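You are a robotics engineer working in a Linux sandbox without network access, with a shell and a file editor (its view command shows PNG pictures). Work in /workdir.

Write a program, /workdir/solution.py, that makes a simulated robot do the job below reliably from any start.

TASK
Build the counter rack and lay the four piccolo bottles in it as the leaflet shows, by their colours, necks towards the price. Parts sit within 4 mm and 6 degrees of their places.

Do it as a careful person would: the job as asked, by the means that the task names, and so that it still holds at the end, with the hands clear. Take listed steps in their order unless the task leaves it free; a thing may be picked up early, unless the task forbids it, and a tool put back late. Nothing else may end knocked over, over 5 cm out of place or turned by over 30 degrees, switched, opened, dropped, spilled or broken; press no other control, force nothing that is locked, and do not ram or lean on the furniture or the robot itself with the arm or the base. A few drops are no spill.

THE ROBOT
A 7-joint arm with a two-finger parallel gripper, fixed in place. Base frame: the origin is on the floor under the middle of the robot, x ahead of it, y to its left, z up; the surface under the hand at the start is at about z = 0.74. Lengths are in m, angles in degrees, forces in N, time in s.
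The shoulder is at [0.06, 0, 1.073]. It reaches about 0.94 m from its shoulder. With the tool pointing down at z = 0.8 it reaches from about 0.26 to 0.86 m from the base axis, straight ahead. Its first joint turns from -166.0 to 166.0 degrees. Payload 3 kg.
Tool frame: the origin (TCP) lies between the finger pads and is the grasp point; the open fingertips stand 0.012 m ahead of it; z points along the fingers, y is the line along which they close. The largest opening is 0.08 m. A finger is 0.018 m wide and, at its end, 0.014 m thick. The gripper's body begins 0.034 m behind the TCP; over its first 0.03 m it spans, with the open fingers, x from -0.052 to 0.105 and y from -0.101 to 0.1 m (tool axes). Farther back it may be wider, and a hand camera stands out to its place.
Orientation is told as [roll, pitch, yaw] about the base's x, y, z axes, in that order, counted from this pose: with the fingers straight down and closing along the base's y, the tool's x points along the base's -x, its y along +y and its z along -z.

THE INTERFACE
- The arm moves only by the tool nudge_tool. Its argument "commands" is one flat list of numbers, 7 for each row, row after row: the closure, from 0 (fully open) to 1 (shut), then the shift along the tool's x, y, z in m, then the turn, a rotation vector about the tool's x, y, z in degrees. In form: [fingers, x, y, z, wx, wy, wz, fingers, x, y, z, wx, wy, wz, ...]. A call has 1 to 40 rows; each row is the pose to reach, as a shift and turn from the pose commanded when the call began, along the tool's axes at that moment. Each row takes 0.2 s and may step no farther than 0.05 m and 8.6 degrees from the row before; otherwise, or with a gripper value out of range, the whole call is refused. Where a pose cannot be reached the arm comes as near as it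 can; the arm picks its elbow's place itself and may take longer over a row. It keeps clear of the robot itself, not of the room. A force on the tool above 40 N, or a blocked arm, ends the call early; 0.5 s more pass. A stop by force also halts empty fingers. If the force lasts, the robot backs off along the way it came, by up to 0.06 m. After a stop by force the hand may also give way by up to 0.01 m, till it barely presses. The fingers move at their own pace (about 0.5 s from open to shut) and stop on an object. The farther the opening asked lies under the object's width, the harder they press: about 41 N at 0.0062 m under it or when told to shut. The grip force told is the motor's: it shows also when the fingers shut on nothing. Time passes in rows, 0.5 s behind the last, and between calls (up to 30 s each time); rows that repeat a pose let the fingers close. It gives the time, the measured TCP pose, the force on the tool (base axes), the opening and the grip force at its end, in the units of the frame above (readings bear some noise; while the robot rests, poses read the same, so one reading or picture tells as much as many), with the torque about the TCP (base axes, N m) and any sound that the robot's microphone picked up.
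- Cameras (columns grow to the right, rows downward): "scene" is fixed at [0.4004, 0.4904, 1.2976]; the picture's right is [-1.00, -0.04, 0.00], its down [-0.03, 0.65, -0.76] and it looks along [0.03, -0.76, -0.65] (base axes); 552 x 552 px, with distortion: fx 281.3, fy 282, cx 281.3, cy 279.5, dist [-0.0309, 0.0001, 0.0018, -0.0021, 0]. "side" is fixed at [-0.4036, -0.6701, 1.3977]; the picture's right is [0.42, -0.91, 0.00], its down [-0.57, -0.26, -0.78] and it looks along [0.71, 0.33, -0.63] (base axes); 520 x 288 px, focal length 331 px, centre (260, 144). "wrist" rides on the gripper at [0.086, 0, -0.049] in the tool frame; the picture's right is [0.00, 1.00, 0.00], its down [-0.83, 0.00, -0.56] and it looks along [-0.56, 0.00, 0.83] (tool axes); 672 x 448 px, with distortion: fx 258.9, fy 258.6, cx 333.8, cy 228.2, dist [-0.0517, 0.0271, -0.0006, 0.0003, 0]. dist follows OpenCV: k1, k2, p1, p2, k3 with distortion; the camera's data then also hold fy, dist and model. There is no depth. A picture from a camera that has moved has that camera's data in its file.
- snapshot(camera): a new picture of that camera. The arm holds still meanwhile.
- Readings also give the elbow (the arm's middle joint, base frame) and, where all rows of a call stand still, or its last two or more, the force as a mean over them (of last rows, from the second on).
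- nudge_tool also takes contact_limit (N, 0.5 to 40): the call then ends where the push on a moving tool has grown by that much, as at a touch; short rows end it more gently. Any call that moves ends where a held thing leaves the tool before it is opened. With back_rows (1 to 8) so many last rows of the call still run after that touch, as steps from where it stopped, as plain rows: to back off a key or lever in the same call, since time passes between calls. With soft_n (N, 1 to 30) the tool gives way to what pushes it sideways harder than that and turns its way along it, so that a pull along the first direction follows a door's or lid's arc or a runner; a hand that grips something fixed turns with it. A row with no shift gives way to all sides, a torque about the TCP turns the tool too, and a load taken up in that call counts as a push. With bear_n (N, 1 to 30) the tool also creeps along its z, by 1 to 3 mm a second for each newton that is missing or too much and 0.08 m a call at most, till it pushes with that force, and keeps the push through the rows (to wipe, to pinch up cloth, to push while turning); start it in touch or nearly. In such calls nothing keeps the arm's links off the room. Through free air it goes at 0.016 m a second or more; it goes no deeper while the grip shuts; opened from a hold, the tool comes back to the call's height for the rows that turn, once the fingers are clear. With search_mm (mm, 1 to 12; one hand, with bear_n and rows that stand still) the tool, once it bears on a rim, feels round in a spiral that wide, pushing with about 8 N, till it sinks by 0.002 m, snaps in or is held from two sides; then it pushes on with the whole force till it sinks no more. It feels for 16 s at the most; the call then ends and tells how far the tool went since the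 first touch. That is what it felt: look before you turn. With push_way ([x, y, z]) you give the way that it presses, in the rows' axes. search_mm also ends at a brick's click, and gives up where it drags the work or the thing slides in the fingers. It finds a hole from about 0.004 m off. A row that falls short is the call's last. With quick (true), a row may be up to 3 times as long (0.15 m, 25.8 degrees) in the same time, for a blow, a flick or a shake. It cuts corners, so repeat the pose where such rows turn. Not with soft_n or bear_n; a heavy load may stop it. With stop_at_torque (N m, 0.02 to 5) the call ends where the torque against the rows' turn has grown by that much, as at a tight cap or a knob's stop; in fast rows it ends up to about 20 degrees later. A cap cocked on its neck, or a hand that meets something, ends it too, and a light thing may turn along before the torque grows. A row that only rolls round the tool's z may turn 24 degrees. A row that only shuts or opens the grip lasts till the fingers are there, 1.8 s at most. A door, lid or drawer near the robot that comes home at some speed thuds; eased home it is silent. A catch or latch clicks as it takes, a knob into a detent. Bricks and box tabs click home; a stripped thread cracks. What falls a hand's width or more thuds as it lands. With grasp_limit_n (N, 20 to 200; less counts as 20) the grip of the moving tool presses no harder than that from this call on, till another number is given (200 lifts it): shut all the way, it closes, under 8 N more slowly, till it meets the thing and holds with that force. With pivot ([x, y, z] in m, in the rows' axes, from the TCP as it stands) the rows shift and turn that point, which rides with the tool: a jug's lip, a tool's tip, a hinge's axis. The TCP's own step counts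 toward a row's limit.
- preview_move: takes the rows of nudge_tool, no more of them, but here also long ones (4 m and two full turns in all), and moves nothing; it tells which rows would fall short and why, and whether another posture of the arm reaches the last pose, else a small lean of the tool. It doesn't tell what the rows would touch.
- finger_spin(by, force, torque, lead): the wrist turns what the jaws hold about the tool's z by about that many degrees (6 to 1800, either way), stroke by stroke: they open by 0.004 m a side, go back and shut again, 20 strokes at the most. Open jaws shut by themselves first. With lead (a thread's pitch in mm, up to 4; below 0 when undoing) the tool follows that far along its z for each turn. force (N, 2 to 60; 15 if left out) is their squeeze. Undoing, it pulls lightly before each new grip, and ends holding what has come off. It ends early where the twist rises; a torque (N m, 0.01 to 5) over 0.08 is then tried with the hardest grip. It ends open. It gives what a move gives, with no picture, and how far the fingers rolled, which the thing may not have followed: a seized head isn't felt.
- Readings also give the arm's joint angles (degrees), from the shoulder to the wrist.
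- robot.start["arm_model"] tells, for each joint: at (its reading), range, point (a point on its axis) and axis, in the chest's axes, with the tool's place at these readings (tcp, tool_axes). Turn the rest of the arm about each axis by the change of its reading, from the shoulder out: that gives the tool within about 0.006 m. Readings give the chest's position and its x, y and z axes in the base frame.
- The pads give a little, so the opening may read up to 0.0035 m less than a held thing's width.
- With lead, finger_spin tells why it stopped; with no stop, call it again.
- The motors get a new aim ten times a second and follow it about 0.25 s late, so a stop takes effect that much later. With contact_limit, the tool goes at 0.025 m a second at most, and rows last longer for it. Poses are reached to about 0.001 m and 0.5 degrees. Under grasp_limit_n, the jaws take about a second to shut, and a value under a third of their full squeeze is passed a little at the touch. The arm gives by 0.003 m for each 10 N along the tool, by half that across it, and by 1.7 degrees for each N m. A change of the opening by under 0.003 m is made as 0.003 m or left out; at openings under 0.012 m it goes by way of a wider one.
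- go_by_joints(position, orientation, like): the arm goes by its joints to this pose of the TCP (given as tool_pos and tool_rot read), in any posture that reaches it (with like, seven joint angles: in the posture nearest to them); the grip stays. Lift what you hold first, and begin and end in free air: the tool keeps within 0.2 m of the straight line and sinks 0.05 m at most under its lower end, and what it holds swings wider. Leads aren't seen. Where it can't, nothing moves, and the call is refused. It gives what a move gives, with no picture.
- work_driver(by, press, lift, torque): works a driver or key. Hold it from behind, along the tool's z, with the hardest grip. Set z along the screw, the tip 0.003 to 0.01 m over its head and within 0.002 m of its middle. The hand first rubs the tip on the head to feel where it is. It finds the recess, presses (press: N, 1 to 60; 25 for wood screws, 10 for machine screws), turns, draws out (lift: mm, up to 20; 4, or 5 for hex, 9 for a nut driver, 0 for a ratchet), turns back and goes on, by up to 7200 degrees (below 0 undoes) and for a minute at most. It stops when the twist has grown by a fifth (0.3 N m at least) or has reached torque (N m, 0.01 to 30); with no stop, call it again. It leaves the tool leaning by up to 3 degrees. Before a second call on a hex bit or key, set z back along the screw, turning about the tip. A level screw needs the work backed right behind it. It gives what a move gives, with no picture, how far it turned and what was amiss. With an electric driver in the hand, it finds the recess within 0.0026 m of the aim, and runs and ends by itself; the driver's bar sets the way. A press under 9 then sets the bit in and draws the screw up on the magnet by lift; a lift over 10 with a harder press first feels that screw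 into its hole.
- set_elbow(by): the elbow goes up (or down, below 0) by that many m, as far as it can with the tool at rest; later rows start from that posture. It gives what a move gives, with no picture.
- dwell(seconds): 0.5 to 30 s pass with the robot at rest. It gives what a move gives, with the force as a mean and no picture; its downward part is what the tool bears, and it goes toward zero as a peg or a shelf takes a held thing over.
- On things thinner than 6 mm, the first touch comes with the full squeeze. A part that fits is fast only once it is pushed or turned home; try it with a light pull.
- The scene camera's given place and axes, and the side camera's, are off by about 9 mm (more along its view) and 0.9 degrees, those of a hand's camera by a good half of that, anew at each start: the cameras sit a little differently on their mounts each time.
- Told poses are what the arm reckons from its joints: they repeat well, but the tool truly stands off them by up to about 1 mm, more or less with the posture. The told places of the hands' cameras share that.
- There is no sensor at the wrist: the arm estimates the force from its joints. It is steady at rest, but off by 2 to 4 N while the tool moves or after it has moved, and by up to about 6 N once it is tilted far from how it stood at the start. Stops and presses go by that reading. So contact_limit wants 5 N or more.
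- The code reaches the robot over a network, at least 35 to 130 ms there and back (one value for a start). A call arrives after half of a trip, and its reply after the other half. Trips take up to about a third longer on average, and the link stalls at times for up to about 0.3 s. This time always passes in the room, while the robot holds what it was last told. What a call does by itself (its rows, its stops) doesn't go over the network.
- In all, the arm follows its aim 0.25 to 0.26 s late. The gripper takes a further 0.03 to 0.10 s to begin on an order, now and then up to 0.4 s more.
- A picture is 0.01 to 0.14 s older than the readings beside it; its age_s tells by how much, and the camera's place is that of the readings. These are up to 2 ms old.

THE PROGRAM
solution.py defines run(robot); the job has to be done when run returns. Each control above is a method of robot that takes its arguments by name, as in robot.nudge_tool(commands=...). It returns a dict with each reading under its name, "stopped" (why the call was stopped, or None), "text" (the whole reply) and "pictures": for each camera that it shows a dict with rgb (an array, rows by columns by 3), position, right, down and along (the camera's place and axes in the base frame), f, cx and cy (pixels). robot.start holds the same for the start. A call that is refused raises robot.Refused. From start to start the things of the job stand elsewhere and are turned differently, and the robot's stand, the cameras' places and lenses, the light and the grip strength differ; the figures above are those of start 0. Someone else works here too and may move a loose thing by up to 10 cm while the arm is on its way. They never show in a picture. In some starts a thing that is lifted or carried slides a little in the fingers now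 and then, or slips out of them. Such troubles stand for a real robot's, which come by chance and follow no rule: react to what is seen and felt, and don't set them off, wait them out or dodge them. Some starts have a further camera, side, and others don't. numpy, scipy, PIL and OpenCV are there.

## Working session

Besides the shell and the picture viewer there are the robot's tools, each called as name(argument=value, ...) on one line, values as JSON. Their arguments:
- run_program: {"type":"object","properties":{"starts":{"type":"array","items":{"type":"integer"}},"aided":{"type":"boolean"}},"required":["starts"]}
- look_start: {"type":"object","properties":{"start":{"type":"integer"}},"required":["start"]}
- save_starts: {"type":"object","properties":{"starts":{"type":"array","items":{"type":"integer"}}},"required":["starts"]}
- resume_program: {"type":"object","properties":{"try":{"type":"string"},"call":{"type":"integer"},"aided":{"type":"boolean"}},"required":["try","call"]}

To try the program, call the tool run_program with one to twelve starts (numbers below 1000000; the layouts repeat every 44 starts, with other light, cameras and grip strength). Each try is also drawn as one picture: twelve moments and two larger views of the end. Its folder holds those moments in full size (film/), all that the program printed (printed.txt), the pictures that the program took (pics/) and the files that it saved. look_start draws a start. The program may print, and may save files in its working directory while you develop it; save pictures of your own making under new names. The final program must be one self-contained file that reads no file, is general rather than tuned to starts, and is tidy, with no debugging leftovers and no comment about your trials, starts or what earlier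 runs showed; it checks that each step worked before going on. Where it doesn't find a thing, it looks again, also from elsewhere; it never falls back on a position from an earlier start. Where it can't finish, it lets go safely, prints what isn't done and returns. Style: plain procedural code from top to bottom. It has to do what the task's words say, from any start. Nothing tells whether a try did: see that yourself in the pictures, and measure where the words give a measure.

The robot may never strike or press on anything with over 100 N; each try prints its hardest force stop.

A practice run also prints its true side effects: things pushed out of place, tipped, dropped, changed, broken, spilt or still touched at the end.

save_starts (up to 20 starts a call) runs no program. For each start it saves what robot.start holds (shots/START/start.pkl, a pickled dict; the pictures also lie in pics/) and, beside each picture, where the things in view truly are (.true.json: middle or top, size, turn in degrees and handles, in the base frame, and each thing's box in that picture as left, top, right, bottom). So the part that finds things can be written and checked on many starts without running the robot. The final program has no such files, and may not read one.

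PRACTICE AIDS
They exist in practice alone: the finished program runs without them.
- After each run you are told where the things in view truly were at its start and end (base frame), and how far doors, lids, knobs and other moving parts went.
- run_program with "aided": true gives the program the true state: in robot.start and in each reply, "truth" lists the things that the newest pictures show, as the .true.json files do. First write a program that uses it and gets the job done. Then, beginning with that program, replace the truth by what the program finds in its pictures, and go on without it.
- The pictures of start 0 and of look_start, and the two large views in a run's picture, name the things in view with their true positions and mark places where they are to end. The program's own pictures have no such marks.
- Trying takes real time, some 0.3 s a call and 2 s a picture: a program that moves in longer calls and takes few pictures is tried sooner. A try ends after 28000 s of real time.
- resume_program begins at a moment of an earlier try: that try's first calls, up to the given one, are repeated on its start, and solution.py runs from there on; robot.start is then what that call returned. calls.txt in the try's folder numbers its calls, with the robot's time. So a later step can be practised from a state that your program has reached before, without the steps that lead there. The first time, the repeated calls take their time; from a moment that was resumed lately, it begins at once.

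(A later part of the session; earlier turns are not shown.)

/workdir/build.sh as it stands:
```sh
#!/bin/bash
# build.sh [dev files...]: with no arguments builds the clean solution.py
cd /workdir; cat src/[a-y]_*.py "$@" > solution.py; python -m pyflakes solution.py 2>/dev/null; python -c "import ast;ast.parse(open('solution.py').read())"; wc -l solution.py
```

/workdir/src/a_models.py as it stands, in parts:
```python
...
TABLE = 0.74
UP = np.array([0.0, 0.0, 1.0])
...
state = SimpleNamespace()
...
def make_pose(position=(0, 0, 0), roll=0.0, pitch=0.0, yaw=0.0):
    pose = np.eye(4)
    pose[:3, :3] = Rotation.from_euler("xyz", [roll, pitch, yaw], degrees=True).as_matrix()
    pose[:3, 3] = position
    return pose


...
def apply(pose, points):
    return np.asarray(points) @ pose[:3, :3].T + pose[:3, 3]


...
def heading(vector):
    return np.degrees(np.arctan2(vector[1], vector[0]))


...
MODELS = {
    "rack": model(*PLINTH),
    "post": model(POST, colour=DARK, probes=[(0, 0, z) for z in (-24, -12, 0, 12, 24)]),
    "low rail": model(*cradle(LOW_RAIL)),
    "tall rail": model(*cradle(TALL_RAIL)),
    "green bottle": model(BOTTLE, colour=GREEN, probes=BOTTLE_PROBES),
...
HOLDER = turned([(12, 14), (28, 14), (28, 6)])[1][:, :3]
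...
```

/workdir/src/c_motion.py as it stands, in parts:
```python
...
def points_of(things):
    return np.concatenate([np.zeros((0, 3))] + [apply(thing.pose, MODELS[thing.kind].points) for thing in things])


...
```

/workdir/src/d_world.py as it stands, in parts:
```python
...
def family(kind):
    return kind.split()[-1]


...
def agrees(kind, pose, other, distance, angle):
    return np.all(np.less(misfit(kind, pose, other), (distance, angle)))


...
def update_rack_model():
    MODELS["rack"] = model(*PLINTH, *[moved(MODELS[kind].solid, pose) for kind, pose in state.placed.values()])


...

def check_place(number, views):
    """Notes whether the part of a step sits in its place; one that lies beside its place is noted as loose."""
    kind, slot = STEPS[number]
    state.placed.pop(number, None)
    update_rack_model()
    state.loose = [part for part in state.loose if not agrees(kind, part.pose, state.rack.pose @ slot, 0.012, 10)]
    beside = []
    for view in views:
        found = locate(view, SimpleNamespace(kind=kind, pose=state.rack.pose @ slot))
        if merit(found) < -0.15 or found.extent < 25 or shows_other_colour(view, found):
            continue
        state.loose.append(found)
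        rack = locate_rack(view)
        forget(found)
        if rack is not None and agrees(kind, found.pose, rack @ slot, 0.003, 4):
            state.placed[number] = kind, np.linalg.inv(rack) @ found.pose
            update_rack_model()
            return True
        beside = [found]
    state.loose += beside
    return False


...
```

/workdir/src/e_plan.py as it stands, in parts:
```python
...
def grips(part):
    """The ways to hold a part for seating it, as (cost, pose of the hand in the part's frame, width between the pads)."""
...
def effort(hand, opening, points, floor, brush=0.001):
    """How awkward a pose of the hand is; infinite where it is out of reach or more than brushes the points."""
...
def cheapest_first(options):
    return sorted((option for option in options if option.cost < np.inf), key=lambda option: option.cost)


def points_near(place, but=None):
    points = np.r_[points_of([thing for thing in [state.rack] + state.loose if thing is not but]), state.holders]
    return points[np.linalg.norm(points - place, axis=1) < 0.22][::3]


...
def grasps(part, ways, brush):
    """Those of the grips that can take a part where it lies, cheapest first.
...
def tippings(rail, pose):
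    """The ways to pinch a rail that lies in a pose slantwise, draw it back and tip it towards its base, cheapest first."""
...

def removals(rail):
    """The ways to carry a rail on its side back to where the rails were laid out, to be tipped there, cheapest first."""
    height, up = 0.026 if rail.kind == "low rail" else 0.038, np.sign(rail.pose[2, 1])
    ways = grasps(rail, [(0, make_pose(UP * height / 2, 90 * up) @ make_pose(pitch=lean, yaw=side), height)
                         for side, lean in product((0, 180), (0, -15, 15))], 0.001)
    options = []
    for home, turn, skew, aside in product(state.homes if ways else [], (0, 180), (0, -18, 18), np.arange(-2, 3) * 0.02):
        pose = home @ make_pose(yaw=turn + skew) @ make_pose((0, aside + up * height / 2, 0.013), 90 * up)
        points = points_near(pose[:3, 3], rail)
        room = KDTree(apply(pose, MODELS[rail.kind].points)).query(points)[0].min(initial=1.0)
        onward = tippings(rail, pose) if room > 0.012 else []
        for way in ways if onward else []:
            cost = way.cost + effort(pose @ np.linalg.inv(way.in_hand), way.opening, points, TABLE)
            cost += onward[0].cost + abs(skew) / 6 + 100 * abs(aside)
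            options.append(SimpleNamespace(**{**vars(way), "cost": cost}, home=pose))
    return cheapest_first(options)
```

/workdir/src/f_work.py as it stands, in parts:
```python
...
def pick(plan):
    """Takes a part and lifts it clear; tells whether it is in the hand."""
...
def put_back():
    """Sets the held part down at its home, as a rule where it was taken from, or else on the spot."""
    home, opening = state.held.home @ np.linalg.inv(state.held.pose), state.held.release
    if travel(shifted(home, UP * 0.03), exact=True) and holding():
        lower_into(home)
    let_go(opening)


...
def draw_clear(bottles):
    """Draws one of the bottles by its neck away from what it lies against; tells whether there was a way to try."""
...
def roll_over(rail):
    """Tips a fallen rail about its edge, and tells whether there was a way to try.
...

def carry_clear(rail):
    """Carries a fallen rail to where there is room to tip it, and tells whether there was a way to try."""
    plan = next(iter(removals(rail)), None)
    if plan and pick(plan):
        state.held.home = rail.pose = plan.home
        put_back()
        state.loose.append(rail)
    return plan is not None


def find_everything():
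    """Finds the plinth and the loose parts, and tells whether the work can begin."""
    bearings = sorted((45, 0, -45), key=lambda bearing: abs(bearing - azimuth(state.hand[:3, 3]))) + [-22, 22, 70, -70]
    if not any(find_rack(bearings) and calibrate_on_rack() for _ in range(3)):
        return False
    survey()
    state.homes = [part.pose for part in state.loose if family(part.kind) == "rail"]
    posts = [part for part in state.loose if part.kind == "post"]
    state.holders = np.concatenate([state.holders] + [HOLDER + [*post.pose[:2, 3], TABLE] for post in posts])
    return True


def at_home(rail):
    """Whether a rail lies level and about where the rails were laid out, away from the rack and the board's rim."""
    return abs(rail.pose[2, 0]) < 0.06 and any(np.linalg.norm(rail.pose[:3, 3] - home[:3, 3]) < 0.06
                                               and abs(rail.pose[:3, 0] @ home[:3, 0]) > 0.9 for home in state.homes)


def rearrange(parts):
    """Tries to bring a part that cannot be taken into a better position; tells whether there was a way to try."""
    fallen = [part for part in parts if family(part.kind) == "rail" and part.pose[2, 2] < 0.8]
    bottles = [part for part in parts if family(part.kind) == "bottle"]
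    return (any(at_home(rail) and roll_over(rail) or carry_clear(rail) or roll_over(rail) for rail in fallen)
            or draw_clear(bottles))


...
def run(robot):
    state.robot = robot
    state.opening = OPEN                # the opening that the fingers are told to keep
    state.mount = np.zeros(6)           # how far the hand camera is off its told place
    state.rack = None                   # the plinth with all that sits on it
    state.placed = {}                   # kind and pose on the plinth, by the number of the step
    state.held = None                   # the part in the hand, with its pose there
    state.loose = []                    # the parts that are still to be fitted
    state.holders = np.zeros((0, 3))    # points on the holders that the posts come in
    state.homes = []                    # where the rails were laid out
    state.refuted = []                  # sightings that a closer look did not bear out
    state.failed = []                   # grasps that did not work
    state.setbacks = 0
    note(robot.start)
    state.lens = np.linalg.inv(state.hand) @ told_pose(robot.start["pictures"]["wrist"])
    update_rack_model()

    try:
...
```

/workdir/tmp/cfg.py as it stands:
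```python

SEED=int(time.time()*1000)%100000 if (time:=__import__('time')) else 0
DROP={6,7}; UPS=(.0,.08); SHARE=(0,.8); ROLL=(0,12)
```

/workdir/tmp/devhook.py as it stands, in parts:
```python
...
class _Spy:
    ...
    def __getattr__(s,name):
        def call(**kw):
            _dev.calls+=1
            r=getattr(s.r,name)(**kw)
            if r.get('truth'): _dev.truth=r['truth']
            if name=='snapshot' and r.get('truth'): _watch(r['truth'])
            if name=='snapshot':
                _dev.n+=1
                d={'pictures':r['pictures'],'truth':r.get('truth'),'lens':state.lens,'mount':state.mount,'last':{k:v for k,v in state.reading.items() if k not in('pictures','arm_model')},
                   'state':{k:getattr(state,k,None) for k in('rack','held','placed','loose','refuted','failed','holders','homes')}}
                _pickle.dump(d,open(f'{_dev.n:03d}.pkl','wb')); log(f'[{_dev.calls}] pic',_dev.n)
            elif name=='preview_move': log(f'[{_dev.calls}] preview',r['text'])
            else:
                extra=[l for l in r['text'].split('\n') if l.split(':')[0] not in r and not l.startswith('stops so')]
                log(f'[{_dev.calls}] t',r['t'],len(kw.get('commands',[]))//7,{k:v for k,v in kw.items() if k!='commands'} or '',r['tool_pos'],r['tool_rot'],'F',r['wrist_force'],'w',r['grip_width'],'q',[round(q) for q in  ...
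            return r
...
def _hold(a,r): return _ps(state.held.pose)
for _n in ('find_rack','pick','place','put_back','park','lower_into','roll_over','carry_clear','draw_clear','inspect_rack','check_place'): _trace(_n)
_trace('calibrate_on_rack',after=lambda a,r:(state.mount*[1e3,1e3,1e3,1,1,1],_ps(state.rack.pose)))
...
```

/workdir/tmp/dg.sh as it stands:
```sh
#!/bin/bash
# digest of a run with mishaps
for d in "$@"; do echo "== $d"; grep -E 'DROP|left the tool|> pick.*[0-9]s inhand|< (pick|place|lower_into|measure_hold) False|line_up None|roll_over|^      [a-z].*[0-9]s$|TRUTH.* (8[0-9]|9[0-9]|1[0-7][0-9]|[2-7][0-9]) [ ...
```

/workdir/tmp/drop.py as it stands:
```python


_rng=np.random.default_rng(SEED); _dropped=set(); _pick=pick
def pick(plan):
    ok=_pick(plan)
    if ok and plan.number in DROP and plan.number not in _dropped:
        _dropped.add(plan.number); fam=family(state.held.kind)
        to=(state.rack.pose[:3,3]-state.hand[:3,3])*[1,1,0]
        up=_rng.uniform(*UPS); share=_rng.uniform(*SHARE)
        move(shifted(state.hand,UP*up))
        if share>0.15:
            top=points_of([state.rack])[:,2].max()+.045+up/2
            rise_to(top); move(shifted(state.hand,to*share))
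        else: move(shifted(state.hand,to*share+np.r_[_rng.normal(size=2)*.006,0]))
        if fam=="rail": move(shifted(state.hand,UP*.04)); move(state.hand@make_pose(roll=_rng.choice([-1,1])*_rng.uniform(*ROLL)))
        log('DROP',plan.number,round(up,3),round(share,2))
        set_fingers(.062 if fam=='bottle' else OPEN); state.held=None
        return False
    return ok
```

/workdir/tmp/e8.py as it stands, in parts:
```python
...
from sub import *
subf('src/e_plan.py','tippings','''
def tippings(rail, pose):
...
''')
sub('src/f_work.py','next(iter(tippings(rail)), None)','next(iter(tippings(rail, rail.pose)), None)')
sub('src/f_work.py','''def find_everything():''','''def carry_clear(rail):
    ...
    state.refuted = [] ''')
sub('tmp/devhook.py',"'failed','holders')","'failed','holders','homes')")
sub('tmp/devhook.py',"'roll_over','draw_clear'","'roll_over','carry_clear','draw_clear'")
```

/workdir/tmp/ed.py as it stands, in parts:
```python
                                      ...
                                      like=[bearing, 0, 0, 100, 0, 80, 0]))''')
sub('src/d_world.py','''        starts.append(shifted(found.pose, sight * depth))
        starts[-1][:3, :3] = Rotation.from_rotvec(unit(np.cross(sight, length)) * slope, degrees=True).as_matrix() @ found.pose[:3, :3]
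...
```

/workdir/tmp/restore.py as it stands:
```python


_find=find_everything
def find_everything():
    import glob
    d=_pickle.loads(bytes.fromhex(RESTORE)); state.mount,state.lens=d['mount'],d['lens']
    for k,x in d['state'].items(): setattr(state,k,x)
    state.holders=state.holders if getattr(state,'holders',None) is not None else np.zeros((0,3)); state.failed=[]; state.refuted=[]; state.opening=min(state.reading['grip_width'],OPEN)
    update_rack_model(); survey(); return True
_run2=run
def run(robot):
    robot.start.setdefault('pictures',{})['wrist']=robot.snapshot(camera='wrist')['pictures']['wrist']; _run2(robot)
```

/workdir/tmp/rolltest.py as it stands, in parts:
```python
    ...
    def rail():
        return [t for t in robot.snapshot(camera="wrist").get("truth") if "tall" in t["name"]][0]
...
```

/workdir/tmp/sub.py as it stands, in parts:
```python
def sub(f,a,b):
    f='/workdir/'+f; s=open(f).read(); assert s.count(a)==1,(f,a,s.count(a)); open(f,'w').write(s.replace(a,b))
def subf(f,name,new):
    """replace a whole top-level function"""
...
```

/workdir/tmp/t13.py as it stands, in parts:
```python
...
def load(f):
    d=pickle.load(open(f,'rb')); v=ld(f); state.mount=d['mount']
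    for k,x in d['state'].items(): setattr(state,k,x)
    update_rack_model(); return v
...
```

View /workdir/tmp/o.png

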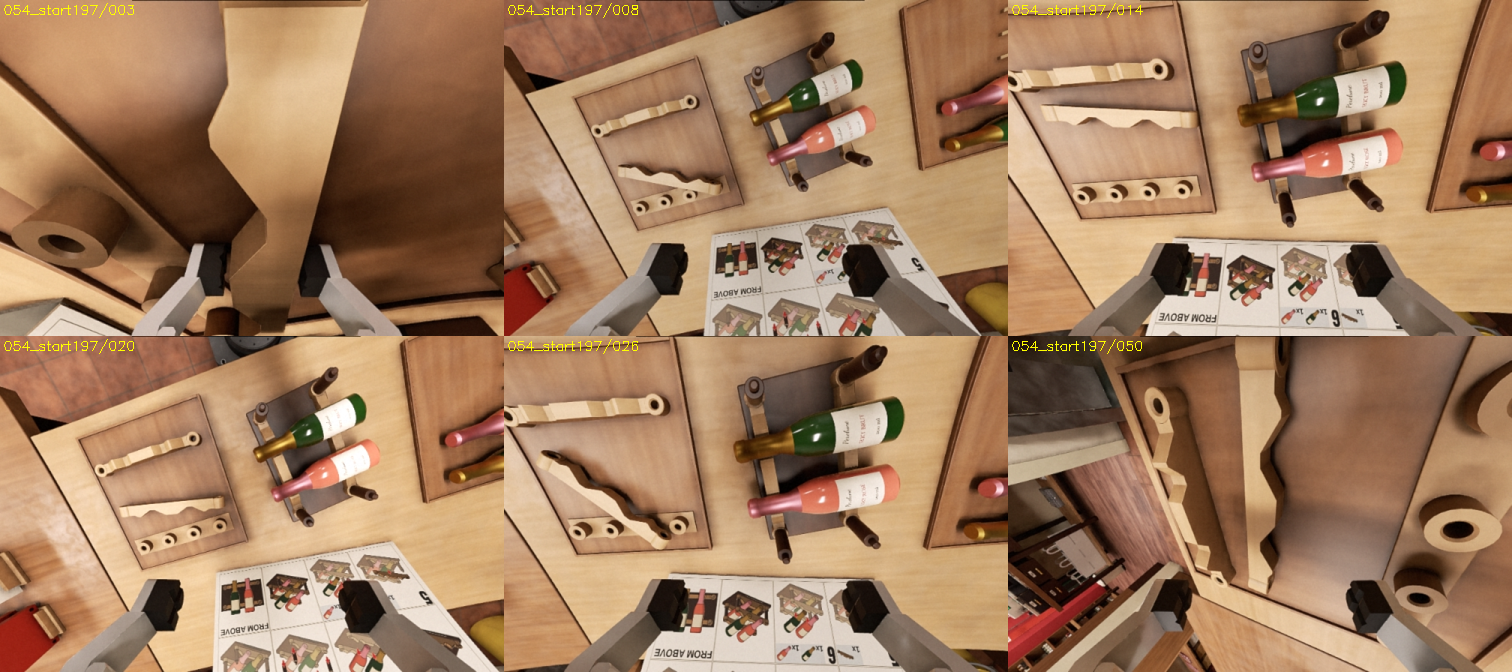

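```bash
cd /workdir; export OMP_NUM_THREADS=1; cp -r src tmp/src_v054; cat > tmp/ed1.py <<'E'
import sys; sys.path.insert(0,'/workdir/tmp')
from sub import *
subf('src/e_plan.py','removals','''
def carryings(rail, ways, pose):
    """The ways to carry a rail to a pose on the board, if that is free."""
    points = points_near(pose[:3, 3], rail)
    if KDTree(apply(pose, MODELS[rail.kind].points)).query(points)[0].min(initial=1.0) < 0.012:
        return []
    costs = [way.cost + effort(pose @ np.linalg.inv(way.in_hand), way.opening, points, TABLE) for way in ways]
    return cheapest_first(SimpleNamespace(**{**vars(way), "cost": cost}, home=pose) for way, cost in zip(ways, costs))


def removals(rail):
    """The ways to carry a rail on its side to a place on the board where it can be tipped, cheapest first."""
    height, up = 0.026 if rail.kind == "low rail" else 0.038, np.sign(rail.pose[2, 1])
    ways = grasps(rail, [(0, make_pose(UP * height / 2, 90 * up) @ make_pose(pitch=lean, yaw=side), height)
                         for side, lean in product((0, 180), (0, -15, 15))], 0.001)
    options = []
    for lane, turn in product(state.lanes[:-2], (0, 180)):
        pose = lane @ make_pose(yaw=turn) @ make_pose((0, up * height / 2, 0.013), 90 * up)
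        for plan, onward in product(carryings(rail, ways, pose)[:1], tippings(rail, pose)[:1]):
            plan.cost += onward.cost
            options.append(plan)
    return cheapest_first(options)


def clearings(rail):
    """The ways to set an upright rail at the side of the board, which leaves room to tip the other, cheapest first."""
    lanes = [lane for lane in state.lanes[-1:] if not agrees(rail.kind, rail.pose, lane, 0.015, 10)]
    ways = grasps(rail, grips(rail), 0.001)
    return cheapest_first(plan for lane, turn in product(lanes, (0, 180))
                          for plan in carryings(rail, ways, lane @ make_pose(yaw=turn)))
''')
subf('src/f_work.py','carry_clear','''
def carry(options):
    """Takes a part to another spot in the first of the given ways, and tells whether there was one."""
    for plan in options[:1]:
        if pick(plan):
            state.held.home = plan.part.pose = plan.home
            put_back()
            state.loose.append(plan.part)
    return bool(options)
''')
subf('src/f_work.py','at_home','''
def right_rail(rail):
    """Takes the next step towards standing a fallen rail up, and tells whether there was a way to try."""
    if any(carry(clearings(other)) for other in state.loose if family(other.kind) == "rail" and other.pose[2, 2] > 0.98):
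        return True
    in_lane = any(np.linalg.norm(rail.pose[:3, 3] - lane[:3, 3]) < 0.03 and abs(rail.pose[:3, 0] @ lane[:3, 0]) > 0.98
                  for lane in state.lanes)
    best = min((plan.cost for plan in tippings(rail, rail.pose)), default=np.inf)
    return carry([plan for plan in removals(rail) if not in_lane or plan.cost < best - 2]) or roll_over(rail)
''')
sub('src/f_work.py','''    return (any(at_home(rail) and roll_over(rail) or carry_clear(rail) or roll_over(rail) for rail in fallen)
            or draw_clear(bottles))''','''    return any(map(right_rail, fallen)) or draw_clear(bottles)''')
sub('src/f_work.py','''    state.homes = [part.pose for part in state.loose if family(part.kind) == "rail"]
    posts = [part for part in state.loose if part.kind == "post"]
    state.holders = np.concatenate([state.holders] + [HOLDER + [*post.pose[:2, 3], TABLE] for post in posts])
    return True''','''    note_board()
    return True''')
sub('src/f_work.py','''    state.homes = []                    # where the rails were laid out''','''    state.lanes = []                    # places for a rail on the board that the parts come on''')
sub('src/d_world.py','''def check_place(number, views):''','''def note_board():
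    """Works out from the parts, as they are laid out, where the posts' holders stand and the board stretches beside them."""
    row = np.array([[*part.pose[:2, 3], TABLE] for part in state.loose if part.kind == "post"])
    rails = [part for part in state.loose if family(part.kind) == "rail"]
    state.holders = np.concatenate([state.holders] + [HOLDER + place for place in row])
    if len(row) == 4 and rails:
        board = make_pose(row.mean(0), yaw=heading(np.linalg.svd(row - row.mean(0))[2][0]))
        side = np.sign(apply(np.linalg.inv(board), points_of(rails))[:, 1].mean())
        state.lanes = [board @ make_pose((0, side * aside, 0.006)) for aside in np.linspace(0.05, 0.23, 13)]


def check_place(number, views):''')
sub('tmp/devhook.py',"'holders','homes')","'holders','lanes')")
sub('tmp/devhook.py',"'carry_clear'","'carry','right_rail'")
E
python tmp/ed1.py; ./build.sh; cat > tmp/t27.py <<'E'
import sys; sys.path.insert(0,'tmp')
from h import *
def lanes_from_holders():
    n=len(HOLDER); row=[state.holders[i*n]-HOLDER[0] for i in range(4)]
    keep=state.loose; state.holders=np.zeros((0,3))
    state.loose=[SimpleNamespace(kind='post',pose=make_pose(r)) for r in row]+[SimpleNamespace(kind='low rail',pose=h) for h in state.homes]
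    note_board(); state.loose=keep
if __name__=='__main__':
 for f in sys.argv[1:]:
  d=pickle.load(open(f,'rb')); state.mount,state.lens=d['mount'],d['lens']
  for k,x in d['state'].items(): setattr(state,k,x)
  update_rack_model(); lanes_from_holders()
  print(f)
  for stage in 0,1:
   for p in state.loose:
    if family(p.kind)=='rail' and p.pose[2,2]<.8:
        t=time.time(); o=removals(p); print(' ',p.kind,p.pose[:3,3],len(o),round(time.time()-t,1),[(x.turn,x.back,round(x.cost,1)) for x in tippings(p,p.pose)[:2]])
        for x in o[:3]: y=tippings(p,x.home)[0]; print('     ',round(x.cost,1),apply(np.linalg.inv(state.lanes[0]),x.home[:3,3]),x.opening,y.turn,y.back,round(y.cost,1),y.way@state.lanes[0][:3,1])
   for p in state.loose:
    if family(p.kind)=='rail' and p.pose[2,2]>.98:
        o=clearings(p); print('  clear',len(o),[round(x.cost,1) for x in o[:2]],apply(np.linalg.inv(state.lanes[0]),p.pose[:3,3]))
        if o: p.pose=o[0].home
E
python tmp/t27.py runs/052_start191/067.pkl runs/052_start192/091.pkl runs/052_start194/052.pkl runs/052_start197/050.pkl
```

```text
1430 solution.py
runs/052_start191/067.pkl
  tall rail [0.448 0.229 0.765] 22 1.5 [(53, 0, np.float64(-50.9)), (48, 0, np.float64(-46.4))]
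      -48.7 [ 0.    -0.169  0.013] 0.055999999999999994 53 0 -51.2 -1.0000000000000002
      -48.7 [ 0.    -0.154  0.013] 0.055999999999999994 53 0 -51.2 -1.0000000000000002
      -48.7 [ 0.    -0.139  0.013] 0.055999999999999994 53 0 -51.2 -1.0000000000000002
  tall rail [0.448 0.229 0.765] 22 1.5 [(53, 0, np.float64(-50.9)), (48, 0, np.float64(-46.4))]
      -48.7 [ 0.    -0.169  0.013] 0.055999999999999994 53 0 -51.2 -1.0000000000000002
      -48.7 [ 0.    -0.154  0.013] 0.055999999999999994 53 0 -51.2 -1.0000000000000002
      -48.7 [ 0.    -0.139  0.013] 0.055999999999999994 53 0 -51.2 -1.0000000000000002
runs/052_start192/091.pkl
  tall rail [0.571 0.226 0.763] 22 1.6 [(53, 0, np.float64(-50.2)), (48, 0, np.float64(-45.7))]
      -49.6 [-0.    -0.131  0.013] 0.055999999999999994 53 0 -51.5 1.0000000000000002
      -49.6 [ 0.    -0.116  0.013] 0.055999999999999994 53 0 -51.5 1.0000000000000002
      -49.5 [ 0.    -0.101  0.013] 0.055999999999999994 53 0 -51.4 1.0000000000000002
  tall rail [0.571 0.226 0.763] 22 1.7 [(53, 0, np.float64(-50.2)), (48, 0, np.float64(-45.7))]
      -49.6 [-0.    -0.131  0.013] 0.055999999999999994 53 0 -51.5 1.0000000000000002
      -49.6 [ 0.    -0.116  0.013] 0.055999999999999994 53 0 -51.5 1.0000000000000002
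      -49.5 [ 0.    -0.101  0.013] 0.055999999999999994 53 0 -51.4 1.0000000000000002
runs/052_start194/052.pkl
  low rail [ 0.568 -0.01   0.785] 3 2.0 [(48, 0, np.float64(-45.3)), (43, 0, np.float64(-40.8))]
      -38.8 [0.    0.013 0.013] 0.044 48 0 -43.1 1.0
      -29.7 [-0.    -0.028  0.013] 0.044 38 0.02 -33.3 -1.0
      -29.6 [ 0.    -0.043  0.013] 0.044 43 0.04 -33.3 -1.0
  clear 120 [np.float64(1.5), np.float64(1.8)] [ 0.001 -0.13   0.002]
  low rail [ 0.568 -0.01   0.785] 14 2.6 [(48, 0, np.float64(-45.3)), (43, 0, np.float64(-40.8))]
      -45.8 [-0.    -0.028  0.013] 0.044 53 0.02 -49.1 -1.0
      -45.8 [ 0.    -0.013  0.013] 0.044 53 0 -49.6 -1.0
      -42.5 [ 0.    -0.043  0.013] 0.044 53 0.02 -45.7 -1.0
  clear 0 [] [ 0.   -0.18  0.  ]
runs/052_start197/050.pkl
  low rail [0.718 0.195 0.764] 3 2.5 []
      -30.6 [0.    0.013 0.013] 0.034999999999999996 43 0.02 -36.7 1.0000000000000002
      -26.7 [ 0.    -0.028  0.013] 0.044 38 0.02 -33.1 -1.0000000000000002
      -25.9 [ 0.    -0.043  0.013] 0.044 43 0.04 -32.3 -1.0000000000000002
  clear 120 [np.float64(1.5), np.float64(1.9)] [ 0.002 -0.129  0.   ]
  low rail [0.718 0.195 0.764] 14 3.3 [(53, 0, np.float64(-49.3)), (48, 0, np.float64(-44.8))]
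      -42.9 [ 0.    -0.028  0.013] 0.044 53 0.02 -49.1 -1.0000000000000002
      -42.0 [ 0.    -0.013  0.013] 0.044 53 0 -48.7 -1.0000000000000002
      -39.4 [ 0.    -0.043  0.013] 0.044 53 0.02 -45.6 -1.0000000000000002
  clear 0 [] [ 0.   -0.18  0.  ]
```

```bash
cd /workdir; export OMP_NUM_THREADS=1; python - <<'E'
import sys; sys.path.insert(0,'/workdir/tmp')
from sub import *
sub('src/e_plan.py','state.lanes[:-2]','state.lanes[:-4]')
E
cat > tmp/mkrestore2.py <<'E'
import sys; sys.path.insert(0,'tmp')
from t27 import *
d=pickle.load(open(sys.argv[1],'rb')); st=d['state']
for k,x in st.items(): setattr(state,k,x)
lanes_from_holders(); st['lanes']=state.lanes; st.pop('homes')
for x in st['loose']+[st['rack']]:
    if hasattr(x,'matches'): del x.matches
st['refuted']=[]; st['failed']=[]
open('/workdir/tmp/rest_data.py','w').write('\nRESTORE="'+pickle.dumps({k:d[k] for k in('mount','lens','state')}).hex()+'"\n')
E
python tmp/mkrestore2.py runs/052_start197/050.pkl; ./build.sh tmp/devhook.py tmp/restore.py tmp/rest_data.py
```

```text
1518 solution.py
```

resume_program(try="052_start197", call=206, aided=true)

```text
start 197: the program ran to its end; ended at 743 s after 261 calls; force stops 0; side effects: none; picture: runs/055_start197/film.png
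truly, at the start (base frame, m): rack plinth middle [0.511, 0.382, 0.767], turned 52.0 degrees; rack post middle [0.722, 0.285, 0.798], turned -46.0 degrees; rack post middle [0.764, 0.242, 0.798], turned -46.0 degrees; rack post middle [0.806, 0.199, 0.798], turned -46.0 degrees; rack post middle [0.848, 0.156, 0.798], turned -46.0 degrees; low cradle rail middle [0.707, 0.182, 0.762], turned -71.0 degrees; tall cradle rail middle [0.656, 0.095, 0.768], turned -46.0 degrees; piccolo bottle middle [0.242, 0.62, 0.775], turned 47.0 degrees; piccolo bottle middle [0.192, 0.565, 0.775], turned 47.0 degrees; piccolo bottle middle [0.293, 0.674, 0.775], turned 47.0 degrees; piccolo bottle middle [0.343, 0.728, 0.775], turned 47.0 degrees; parts board middle [0.268, 0.644, 0.747], turned -43.0 degrees
truly, at the end (base frame, m): rack plinth middle [0.511, 0.382, 0.767], turned 52.0 degrees; rack post middle [0.617, 0.425, 0.807], turned -2.0 degrees; rack post middle [0.495, 0.268, 0.807], turned -43.0 degrees; rack post middle [0.528, 0.495, 0.807], turned -8.0 degrees; rack post middle [0.405, 0.337, 0.807], turned -20.0 degrees; low cradle rail middle [0.466, 0.416, 0.849], turned 52.0 degrees; tall cradle rail middle [0.557, 0.346, 0.855], turned 52.0 degrees; piccolo bottle middle [0.484, 0.352, 0.796], turned 52.0 degrees; piccolo bottle middle [0.533, 0.415, 0.796], turned 52.0 degrees; piccolo bottle middle [0.482, 0.353, 0.876], turned 52.0 degrees; piccolo bottle middle [0.533, 0.415, 0.876], turned 52.0 degrees; leaflet middle [0.788, 0.558, 0.873], turned -52.0 degrees; parts board middle [0.718, 0.154, 0.754], turned -46.0 degrees
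placed 10 pics 55 cpu 50 err 1 1 1 1 1 1 1 1 1 1
```

```bash
cd /workdir; N=40 tmp/dg.sh runs/055_start197; ./build.sh tmp/devhook.py tmp/cfg.py tmp/drop.py
```

```text
== runs/055_start197
      low rail(718.3 194.8 763.6 | 91.7 -0.8 111.8) m+0.08/456s
 < best_plan None  
   > put_back
   < put_back None 
      low rail(718.2 194.7 763.2 | 91.6 -0.6 111.7) m+0.13/146s
 < best_plan None  
   > put_back
   < put_back None 
  TRUTH low cradle rail [0.738, 0.175, 0.762] -46.0 90 25
      low rail(728.8 165.5 759.8 | 90.5 0.1 133.7) m+0.23/141s
 < best_plan None  
  > roll_over low rail(728.8 165.5 759.8 | 90.5 0.1 133.7) m+0.23/141s
  < roll_over True 
  TRUTH low cradle rail [0.686, 0.149, 0.762] -46.0 90 58
      low rail(676.7 139.8 762.7 | 89.2 -0.3 133.7) m+0.15/447s
 < best_plan None  
   > put_back
   < put_back None 
      low rail(728.0 165.4 759.8 | 90.4 0.1 133.5) m+0.22/141s
 < best_plan None  
  > roll_over low rail(728.0 165.4 759.8 | 90.4 0.1 133.5) m+0.22/141s
  < roll_over True 
1526 solution.py
```

run_program(starts=[198,199,200,201,202,203,204,205], aided=true)

```text
start 198: the program ran to its end; ended at 903 s after 478 calls; force stops 0; side effects: none; picture: runs/056_start198/film.png
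truly, at the start (base frame, m): rack plinth middle [0.391, -0.307, 0.767], turned -169.0 degrees; rack post middle [0.27, -0.519, 0.798], turned -134.0 degrees; rack post middle [0.228, -0.561, 0.798], turned -134.0 degrees; rack post middle [0.186, -0.604, 0.798], turned -134.0 degrees; rack post middle [0.144, -0.647, 0.798], turned -134.0 degrees; low cradle rail middle [0.181, -0.538, 0.762], turned -139.0 degrees; tall cradle rail middle [0.079, -0.457, 0.768], turned -134.0 degrees; piccolo bottle middle [0.578, -0.054, 0.775], turned -46.0 degrees; piccolo bottle middle [0.527, -0.001, 0.775], turned -46.0 degrees; piccolo bottle middle [0.629, -0.108, 0.775], turned -46.0 degrees; piccolo bottle middle [0.68, -0.162, 0.775], turned -46.0 degrees; parts board middle [0.136, -0.513, 0.754], turned -134.0 degrees
truly, at the end (base frame, m): rack plinth middle [0.391, -0.307, 0.767], turned -169.0 degrees; rack post middle [0.5, -0.344, 0.807], turned -86.0 degrees; rack post middle [0.297, -0.383, 0.808], turned 129.0 degrees; rack post middle [0.479, -0.232, 0.807], turned -76.0 degrees; rack post middle [0.282, -0.27, 0.807], turned -93.0 degrees; low cradle rail middle [0.324, -0.379, 0.79], turned -79.0 degrees; tall cradle rail middle [0.079, -0.457, 0.768], turned -134.0 degrees; piccolo bottle middle [0.431, -0.304, 0.796], turned -169.0 degrees; piccolo bottle middle [0.353, -0.32, 0.796], turned -169.0 degrees; piccolo bottle middle [0.629, -0.108, 0.775], turned -46.0 degrees; piccolo bottle middle [0.68, -0.162, 0.775], turned -46.0 degrees; filter sheet middle [-0.15, -0.892, 0.81], turned -135.0 degrees; parts board middle [0.136, -0.513, 0.754], turned -134.0 degrees; filter sheet middle [-0.177, -0.919, 0.81], turned -135.0 degrees
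Not done: step 4, a post.
Not done: step 7, a low rail.
Not done: step 8, a tall rail.
Not done: step 9, a pink bottle.
Not done: step 10, a green bottle.
placed 5 pics 127 cpu 222 err 1 2 0 7 1 0 99 99 80 80

start 199: the program crashed; ended at 401 s after 251 calls; force stops 0; side effects: cr neck rail is still touched; picture: runs/056_start199/film.png
truly, at the start (base frame, m): rack plinth middle [0.393, 0.432, 0.767], turned -115.0 degrees; rack post middle [0.625, 0.329, 0.798], turned -47.0 degrees; rack post middle [0.666, 0.285, 0.798], turned -47.0 degrees; rack post middle [0.707, 0.241, 0.798], turned -47.0 degrees; rack post middle [0.747, 0.197, 0.798], turned -47.0 degrees; low cradle rail middle [0.62, 0.202, 0.762], turned -47.0 degrees; tall cradle rail middle [0.554, 0.14, 0.768], turned -47.0 degrees; piccolo bottle middle [0.129, 0.65, 0.775], turned 45.0 degrees; piccolo bottle middle [0.076, 0.597, 0.775], turned 45.0 degrees; piccolo bottle middle [0.181, 0.702, 0.775], turned 45.0 degrees; piccolo bottle middle [0.234, 0.754, 0.775], turned 45.0 degrees; parts board middle [0.613, 0.195, 0.754], turned -47.0 degrees
truly, at the end (base frame, m): rack plinth middle [0.393, 0.432, 0.767], turned -115.0 degrees; rack post middle [0.383, 0.546, 0.807], turned 3.0 degrees; rack post middle [0.403, 0.318, 0.807], turned -6.0 degrees; rack post middle [0.3, 0.366, 0.807], turned -16.0 degrees; rack post middle [0.486, 0.5, 0.807], turned -58.0 degrees; low cradle rail middle [0.505, 0.356, 0.798], turned -56.0 degrees; tall cradle rail middle [0.555, 0.141, 0.803], turned -47.0 degrees; piccolo bottle middle [0.415, 0.466, 0.796], turned -115.0 degrees; piccolo bottle middle [0.381, 0.394, 0.796], turned -115.0 degrees; piccolo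 bottle middle [0.181, 0.702, 0.775], turned 45.0 degrees; piccolo bottle middle [0.234, 0.754, 0.775], turned 45.0 degrees; parts board middle [0.613, 0.195, 0.754], turned -47.0 degrees
placed 6 pics 61 cpu 58 err 2 1 2 1 1 1 95 99 80 80
Traceback (most recent call last):
  File "solution.py", line 1486, in run
    try: _run(_Spy(robot))
         ~~~~^^^^^^^^^^^^^
  File "solution.py", line 1420, in run
    build()
    ~~~~~^^
  File "solution.py", line 1383, in build
    if not plan and not rearrange(parts):
                        ~~~~~~~~~^^^^^^^
  File "solution.py", line 1368, in rearrange
    return any(map(right_rail, fallen)) or draw_clear(bottles)
           ~~~^^^^^^^^^^^^^^^^^^^^^^^^^
  File "solution.py", line 1472, in g
    try: r=f(*a,**k)
           ~^^^^^^^^
  File "solution.py", line 1356, in right_rail
    if any(carry(clearings(other)) for other in state.loose if family(other.kind) == "rail" and other.pose[2, 2] > 0.98):
       ~~~^^^^^^^^^^^^^^^^^^^^^^^^^^^^^^^^^^^^^^^^^^^^^^^^^^^^^^^^^^^^^^^^^^^^^^^^^^^^^^^^^^^^^^^^^^^^^^^^^^^^^^^^^^^^^^
  File "solution.py", line 1356, in <genexpr>
    if any(carry(clearings(other)) for other in state.loose if family(other.kind) == "rail" and other.pose[2, 2] > 0.98):
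           ~~~~~^^^^^^^^^^^^^^^^^^
  File "solution.py", line 1472, in g
    try: r=f(*a,**k)
           ~^^^^^^^^
  File "solution.py", line 1337, in carry
    if pick(plan):
       ~~~~^^^^^^
  File "solution.py", line 1513, in pick
    if ok and plan.number in DROP and plan.number not in _dropped:
              ^^^^^^^^^^^
AttributeError: 'types.SimpleNamespace' object has no attribute 'number'

start 200: the program ran to its end; ended at 513 s after 340 calls; force stops 0; side effects: none; picture: runs/056_start200/film.png
truly, at the start (base frame, m): rack plinth middle [0.392, 0.413, 0.767], turned -4.0 degrees; rack post middle [0.665, 0.262, 0.798], turned -41.0 degrees; rack post middle [0.71, 0.222, 0.798], turned -41.0 degrees; rack post middle [0.756, 0.183, 0.798], turned -41.0 degrees; rack post middle [0.801, 0.144, 0.798], turned -41.0 degrees; low cradle rail middle [0.674, 0.135, 0.762], turned -41.0 degrees; tall cradle rail middle [0.615, 0.067, 0.768], turned -41.0 degrees; piccolo bottle middle [0.156, 0.62, 0.775], turned 50.0 degrees; piccolo bottle middle [0.109, 0.564, 0.775], turned 50.0 degrees; piccolo bottle middle [0.204, 0.677, 0.775], turned 50.0 degrees; piccolo bottle middle [0.251, 0.734, 0.775], turned 50.0 degrees; parts board middle [0.181, 0.646, 0.747], turned -40.0 degrees
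truly, at the end (base frame, m): rack plinth middle [0.392, 0.413, 0.767], turned -4.0 degrees; rack post middle [0.495, 0.463, 0.807], turned -23.0 degrees; rack post middle [0.296, 0.476, 0.807], turned -49.0 degrees; rack post middle [0.531, 0.373, 0.759], turned 130.0 degrees; rack post middle [0.288, 0.363, 0.807], turned 5.0 degrees; low cradle rail middle [0.396, 0.47, 0.849], turned -4.0 degrees; tall cradle rail middle [0.482, 0.347, 0.795], turned -39.0 degrees; piccolo bottle middle [0.352, 0.42, 0.796], turned -4.0 degrees; piccolo bottle middle [0.432, 0.415, 0.796], turned -4.0 degrees; piccolo bottle middle [0.204, 0.677, 0.775], turned 50.0 degrees; piccolo bottle middle [0.251, 0.734, 0.775], turned 50.0 degrees; leaflet middle [0.704, 0.553, 0.873], turned -48.0 degrees
Not done: step 6, a post.
Not done: step 8, a tall rail.
Not done: step 9, a pink bottle.
Not done: step 10, a green bottle.
placed 6 pics 89 cpu 104 err 0 1 1 1 0 69 0 99 80 80

start 201: the program crashed; ended at 441 s after 291 calls; force stops 0; side effects: cr neck rail is still touched; picture: runs/056_start201/film.png
truly, at the start (base frame, m): rack plinth middle [0.399, 0.349, 0.767], turned 138.0 degrees; rack post middle [0.653, 0.251, 0.798], turned -52.0 degrees; rack post middle [0.69, 0.204, 0.798], turned -52.0 degrees; rack post middle [0.727, 0.156, 0.798], turned -52.0 degrees; rack post middle [0.764, 0.109, 0.798], turned -52.0 degrees; low cradle rail middle [0.638, 0.124, 0.762], turned -52.0 degrees; tall cradle rail middle [0.595, 0.086, 0.768], turned -43.0 degrees; piccolo bottle middle [0.148, 0.535, 0.775], turned 41.0 degrees; piccolo bottle middle [0.093, 0.486, 0.775], turned 41.0 degrees; piccolo bottle middle [0.204, 0.583, 0.775],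 turned 41.0 degrees; piccolo bottle middle [0.26, 0.632, 0.775], turned 41.0 degrees; parts board middle [0.177, 0.556, 0.747], turned -49.0 degrees; leaflet middle [0.682, 0.534, 0.873], turned -53.0 degrees
truly, at the end (base frame, m): rack plinth middle [0.399, 0.349, 0.767], turned 138.0 degrees; rack post middle [0.512, 0.325, 0.807], turned -11.0 degrees; rack post middle [0.363, 0.458, 0.807], turned -21.0 degrees; rack post middle [0.436, 0.24, 0.807], turned -92.0 degrees; rack post middle [0.287, 0.373, 0.807], turned 32.0 degrees; low cradle rail middle [0.361, 0.307, 0.849], turned 138.0 degrees; tall cradle rail middle [0.552, 0.243, 0.8], turned -40.0 degrees; piccolo bottle middle [0.149, 0.535, 0.775], turned 41.0 degrees; piccolo bottle middle [0.093, 0.486, 0.775], turned 41.0 degrees; piccolo bottle middle [0.368, 0.374, 0.796], turned 138.0 degrees; piccolo bottle middle [0.426, 0.319, 0.796], turned 138.0 degrees; parts board middle [0.63, 0.118, 0.754], turned -52.0 degrees; leaflet middle [0.682, 0.534, 0.873], turned -53.0 degrees
placed 7 pics 68 cpu 51 err 0 2 1 1 1 0 0 99 80 80
Traceback (most recent call last):
  File "solution.py", line 1486, in run
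    try: _run(_Spy(robot))
         ~~~~^^^^^^^^^^^^^
  File "solution.py", line 1420, in run
    build()
    ~~~~~^^
  File "solution.py", line 1383, in build
    if not plan and not rearrange(parts):
                        ~~~~~~~~~^^^^^^^
  File "solution.py", line 1368, in rearrange
    return any(map(right_rail, fallen)) or draw_clear(bottles)
           ~~~^^^^^^^^^^^^^^^^^^^^^^^^^
  File "solution.py", line 1472, in g
    try: r=f(*a,**k)
           ~^^^^^^^^
  File "solution.py", line 1361, in right_rail
    return carry([plan for plan in removals(rail) if not in_lane or plan.cost < best - 2]) or roll_over(rail)
           ~~~~~^^^^^^^^^^^^^^^^^^^^^^^^^^^^^^^^^^^^^^^^^^^^^^^^^^^^^^^^^^^^^^^^^^^^^^^^^^
  File "solution.py", line 1472, in g
    try: r=f(*a,**k)
           ~^^^^^^^^
  File "solution.py", line 1337, in carry
    if pick(plan):
       ~~~~^^^^^^
  File "solution.py", line 1513, in pick
    if ok and plan.number in DROP and plan.number not in _dropped:
              ^^^^^^^^^^^
AttributeError: 'types.SimpleNamespace' object has no attribute 'number'

start 202: the program crashed; ended at 502 s after 294 calls; force stops 0; side effects: cr neck rail is still touched; picture: runs/056_start202/film.png
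truly, at the start (base frame, m): rack plinth middle [0.438, 0.448, 0.767], turned 87.0 degrees; rack post middle [0.674, 0.361, 0.798], turned -47.0 degrees; rack post middle [0.715, 0.317, 0.798], turned -47.0 degrees; rack post middle [0.756, 0.274, 0.798], turned -47.0 degrees; rack post middle [0.797, 0.23, 0.798], turned -47.0 degrees; low cradle rail middle [0.67, 0.234, 0.762], turned -47.0 degrees; tall cradle rail middle [0.604, 0.172, 0.768], turned -47.0 degrees; piccolo bottle middle [0.156, 0.691, 0.775], turned 41.0 degrees; piccolo bottle middle [0.1, 0.642, 0.775], turned 41.0 degrees; piccolo bottle middle [0.211, 0.74, 0.775], turned 41.0 degrees; piccolo bottle middle [0.267, 0.788, 0.775], turned 41.0 degrees; parts board middle [0.184, 0.713, 0.747], turned -49.0 degrees
truly, at the end (base frame, m): rack plinth middle [0.438, 0.448, 0.767], turned 87.0 degrees; rack post middle [0.388, 0.551, 0.807], turned -21.0 degrees; rack post middle [0.376, 0.352, 0.807], turned -31.0 degrees; rack post middle [0.489, 0.345, 0.807], turned -15.0 degrees; rack post middle [0.5, 0.545, 0.807], turned -7.0 degrees; low cradle rail middle [0.382, 0.451, 0.849], turned 87.0 degrees; tall cradle rail middle [0.518, 0.269, 0.8], turned -43.0 degrees; piccolo bottle middle [0.433, 0.409, 0.796], turned 87.0 degrees; piccolo bottle middle [0.439, 0.488, 0.796], turned 87.0 degrees; piccolo bottle middle [0.211, 0.74, 0.775], turned 41.0 degrees; piccolo bottle middle [0.267, 0.788, 0.775], turned 41.0 degrees; parts board middle [0.662, 0.227, 0.754], turned -47.0 degrees; leaflet middle [0.695, 0.619, 0.873], turned -42.0 degrees
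placed 7 pics 72 cpu 52 err 1 3 1 2 1 0 1 99 80 80
Traceback (most recent call last):
  File "solution.py", line 1486, in run
    try: _run(_Spy(robot))
         ~~~~^^^^^^^^^^^^^
  File "solution.py", line 1420, in run
    build()
    ~~~~~^^
  File "solution.py", line 1383, in build
    if not plan and not rearrange(parts):
                        ~~~~~~~~~^^^^^^^
  File "solution.py", line 1368, in rearrange
    return any(map(right_rail, fallen)) or draw_clear(bottles)
           ~~~^^^^^^^^^^^^^^^^^^^^^^^^^
  File "solution.py", line 1472, in g
    try: r=f(*a,**k)
           ~^^^^^^^^
  File "solution.py", line 1361, in right_rail
    return carry([plan for plan in removals(rail) if not in_lane or plan.cost < best - 2]) or roll_over(rail)
           ~~~~~^^^^^^^^^^^^^^^^^^^^^^^^^^^^^^^^^^^^^^^^^^^^^^^^^^^^^^^^^^^^^^^^^^^^^^^^^^
  File "solution.py", line 1472, in g
    try: r=f(*a,**k)
           ~^^^^^^^^
  File "solution.py", line 1337, in carry
    if pick(plan):
       ~~~~^^^^^^
  File "solution.py", line 1513, in pick
    if ok and plan.number in DROP and plan.number not in _dropped:
              ^^^^^^^^^^^
AttributeError: 'types.SimpleNamespace' object has no attribute 'number'

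start 203: the program ran to its end; ended at 549 s after 360 calls; force stops 0; side effects: none; picture: runs/056_start203/film.png
truly, at the start (base frame, m): rack plinth middle [0.392, 0.397, 0.767], turned -102.0 degrees; rack post middle [0.626, 0.29, 0.798], turned -44.0 degrees; rack post middle [0.669, 0.249, 0.798], turned -44.0 degrees; rack post middle [0.713, 0.207, 0.798], turned -44.0 degrees; rack post middle [0.756, 0.166, 0.798], turned -44.0 degrees; low cradle rail middle [0.629, 0.163, 0.762], turned -44.0 degrees; tall cradle rail middle [0.567, 0.098, 0.768], turned -44.0 degrees; piccolo bottle middle [0.168, 0.61, 0.775], turned 37.0 degrees; piccolo bottle middle [0.109, 0.565, 0.775], turned 37.0 degrees; piccolo bottle middle [0.227, 0.655, 0.775], turned 37.0 degrees; piccolo bottle middle [0.286, 0.699, 0.775], turned 37.0 degrees; parts board middle [0.622, 0.156, 0.754], turned -44.0 degrees; leaflet middle [0.687, 0.618, 0.873], turned -36.0 degrees
truly, at the end (base frame, m): rack plinth middle [0.392, 0.397, 0.767], turned -102.0 degrees; rack post middle [0.468, 0.483, 0.807], turned 7.0 degrees; rack post middle [0.357, 0.507, 0.807], turned 11.0 degrees; rack post middle [0.315, 0.311, 0.807], turned -15.0 degrees; rack post middle [0.426, 0.287, 0.807], turned -9.0 degrees; low cradle rail middle [0.448, 0.385, 0.849], turned -102.0 degrees; tall cradle rail middle [0.336, 0.409, 0.855], turned 78.0 degrees; piccolo bottle middle [0.388, 0.357, 0.876], turned -102.0 degrees; piccolo bottle middle [0.389, 0.357, 0.796], turned -102.0 degrees; piccolo bottle middle [0.404, 0.436, 0.876], turned -102.0 degrees; piccolo bottle middle [0.405, 0.435, 0.796], turned -102.0 degrees; leaflet middle [0.687, 0.618, 0.873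], turned -36.0 degrees; parts board middle [0.622, 0.156, 0.754], turned -44.0 degrees
placed 10 pics 84 cpu 42 err 1 1 1 1 0 0 0 0 1 0

start 204: the program ran to its end; ended at 439 s after 283 calls; force stops 0; side effects: none; picture: runs/056_start204/film.png
truly, at the start (base frame, m): rack plinth middle [0.616, 0.072, 0.767], turned 145.0 degrees; rack post middle [0.701, -0.16, 0.798], turned -85.0 degrees; rack post middle [0.706, -0.22, 0.798], turned -85.0 degrees; rack post middle [0.71, -0.28, 0.798], turned -85.0 degrees; rack post middle [0.715, -0.339, 0.798], turned -85.0 degrees; low cradle rail middle [0.618, -0.257, 0.762], turned -85.0 degrees; tall cradle rail middle [0.507, -0.289, 0.768], turned -105.0 degrees; piccolo bottle middle [0.604, 0.407, 0.775], turned -1.0 degrees; piccolo bottle middle [0.53, 0.408, 0.775], turned -1.0 degrees; piccolo bottle middle [0.678, 0.406, 0.775], turned -1.0 degrees; piccolo bottle middle [0.752, 0.405, 0.775], turned -1.0 degrees; parts board middle [0.608, -0.258, 0.754], turned -85.0 degrees
truly, at the end (base frame, m): rack plinth middle [0.616, 0.072, 0.767], turned 145.0 degrees; rack post middle [0.731, 0.061, 0.807], turned -47.0 degrees; rack post middle [0.672, -0.032, 0.808], turned -71.0 degrees; rack post middle [0.568, 0.176, 0.807], turned -37.0 degrees; rack post middle [0.502, 0.083, 0.807], turned -108.0 degrees; low cradle rail middle [0.637, -0.105, 0.788], turned -101.0 degrees; tall cradle rail middle [0.507, -0.289, 0.768], turned -105.0 degrees; piccolo bottle middle [0.647, 0.046, 0.796], turned 145.0 degrees; piccolo bottle middle [0.582, 0.093, 0.796], turned 145.0 degrees; piccolo bottle middle [0.678, 0.406, 0.775], turned -1.0 degrees; piccolo bottle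 middle [0.752, 0.405, 0.775], turned -1.0 degrees; parts board middle [0.608, -0.258, 0.754], turned -85.0 degrees; filter sheet middle [0.675, -0.687, 0.81], turned -90.0 degrees; filter sheet middle [0.675, -0.725, 0.81], turned -90.0 degrees; filter sheet middle [0.675, -0.763, 0.81], turned -90.0 degrees
Not done: step 3, a post.
Not done: step 7, a low rail.
Not done: step 8, a tall rail.
Not done: step 9, a pink bottle.
Not done: step 10, a green bottle.
placed 5 pics 77 cpu 66 err 1 2 7 1 1 1 99 99 80 80

start 205: the program crashed; ended at 418 s after 254 calls; force stops 0; side effects: cr neck rail is still touched; picture: runs/056_start205/film.png
truly, at the start (base frame, m): rack plinth middle [0.483, 0.04, 0.767], turned -164.0 degrees; rack post middle [0.593, -0.206, 0.798], turned -99.0 degrees; rack post middle [0.584, -0.265, 0.798], turned -99.0 degrees; rack post middle [0.575, -0.325, 0.798], turned -99.0 degrees; rack post middle [0.565, -0.384, 0.798], turned -99.0 degrees; low cradle rail middle [0.49, -0.281, 0.762], turned -99.0 degrees; tall cradle rail middle [0.393, -0.251, 0.768], turned -93.0 degrees; piccolo bottle middle [0.443, 0.425, 0.775], turned -5.0 degrees; piccolo bottle middle [0.369, 0.431, 0.775], turned -5.0 degrees; piccolo bottle middle [0.517, 0.419, 0.775], turned -5.0 degrees; piccolo bottle middle [0.59, 0.413, 0.775], turned -5.0 degrees; parts board middle [0.481, -0.28, 0.754], turned -99.0 degrees
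truly, at the end (base frame, m): rack plinth middle [0.483, 0.04, 0.767], turned -164.0 degrees; rack post middle [0.595, 0.013, 0.807], turned -107.0 degrees; rack post middle [0.563, 0.123, 0.807], turned -41.0 degrees; rack post middle [0.371, 0.067, 0.807], turned -64.0 degrees; rack post middle [0.403, -0.042, 0.807], turned -60.0 degrees; low cradle rail middle [0.515, -0.106, 0.777], turned -79.0 degrees; tall cradle rail middle [0.393, -0.25, 0.803], turned -93.0 degrees; piccolo bottle middle [0.443, 0.425, 0.775], turned -5.0 degrees; piccolo bottle middle [0.369, 0.431, 0.775], turned -5.0 degrees; piccolo bottle middle [0.446, 0.026, 0.796], turned -164.0 degrees; piccolo bottle middle [0.523, 0.046, 0.796], turned -164.0 degrees; parts board middle [0.481, -0.28, 0.754], turned -99.0 degrees
placed 6 pics 64 cpu 87 err 1 1 0 1 1 0 99 99 80 80
Traceback (most recent call last):
  File "solution.py", line 1486, in run
    try: _run(_Spy(robot))
         ~~~~^^^^^^^^^^^^^
  File "solution.py", line 1420, in run
    build()
    ~~~~~^^
  File "solution.py", line 1383, in build
    if not plan and not rearrange(parts):
                        ~~~~~~~~~^^^^^^^
  File "solution.py", line 1368, in rearrange
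    return any(map(right_rail, fallen)) or draw_clear(bottles)
           ~~~^^^^^^^^^^^^^^^^^^^^^^^^^
  File "solution.py", line 1472, in g
    try: r=f(*a,**k)
           ~^^^^^^^^
  File "solution.py", line 1356, in right_rail
    if any(carry(clearings(other)) for other in state.loose if family(other.kind) == "rail" and other.pose[2, 2] > 0.98):
       ~~~^^^^^^^^^^^^^^^^^^^^^^^^^^^^^^^^^^^^^^^^^^^^^^^^^^^^^^^^^^^^^^^^^^^^^^^^^^^^^^^^^^^^^^^^^^^^^^^^^^^^^^^^^^^^^^
  File "solution.py", line 1356, in <genexpr>
    if any(carry(clearings(other)) for other in state.loose if family(other.kind) == "rail" and other.pose[2, 2] > 0.98):
           ~~~~~^^^^^^^^^^^^^^^^^^
  File "solution.py", line 1472, in g
    try: r=f(*a,**k)
           ~^^^^^^^^
  File "solution.py", line 1337, in carry
    if pick(plan):
       ~~~~^^^^^^
  File "solution.py", line 1513, in pick
    if ok and plan.number in DROP and plan.number not in _dropped:
              ^^^^^^^^^^^
AttributeError: 'types.SimpleNamespace' object has no attribute 'number'
```

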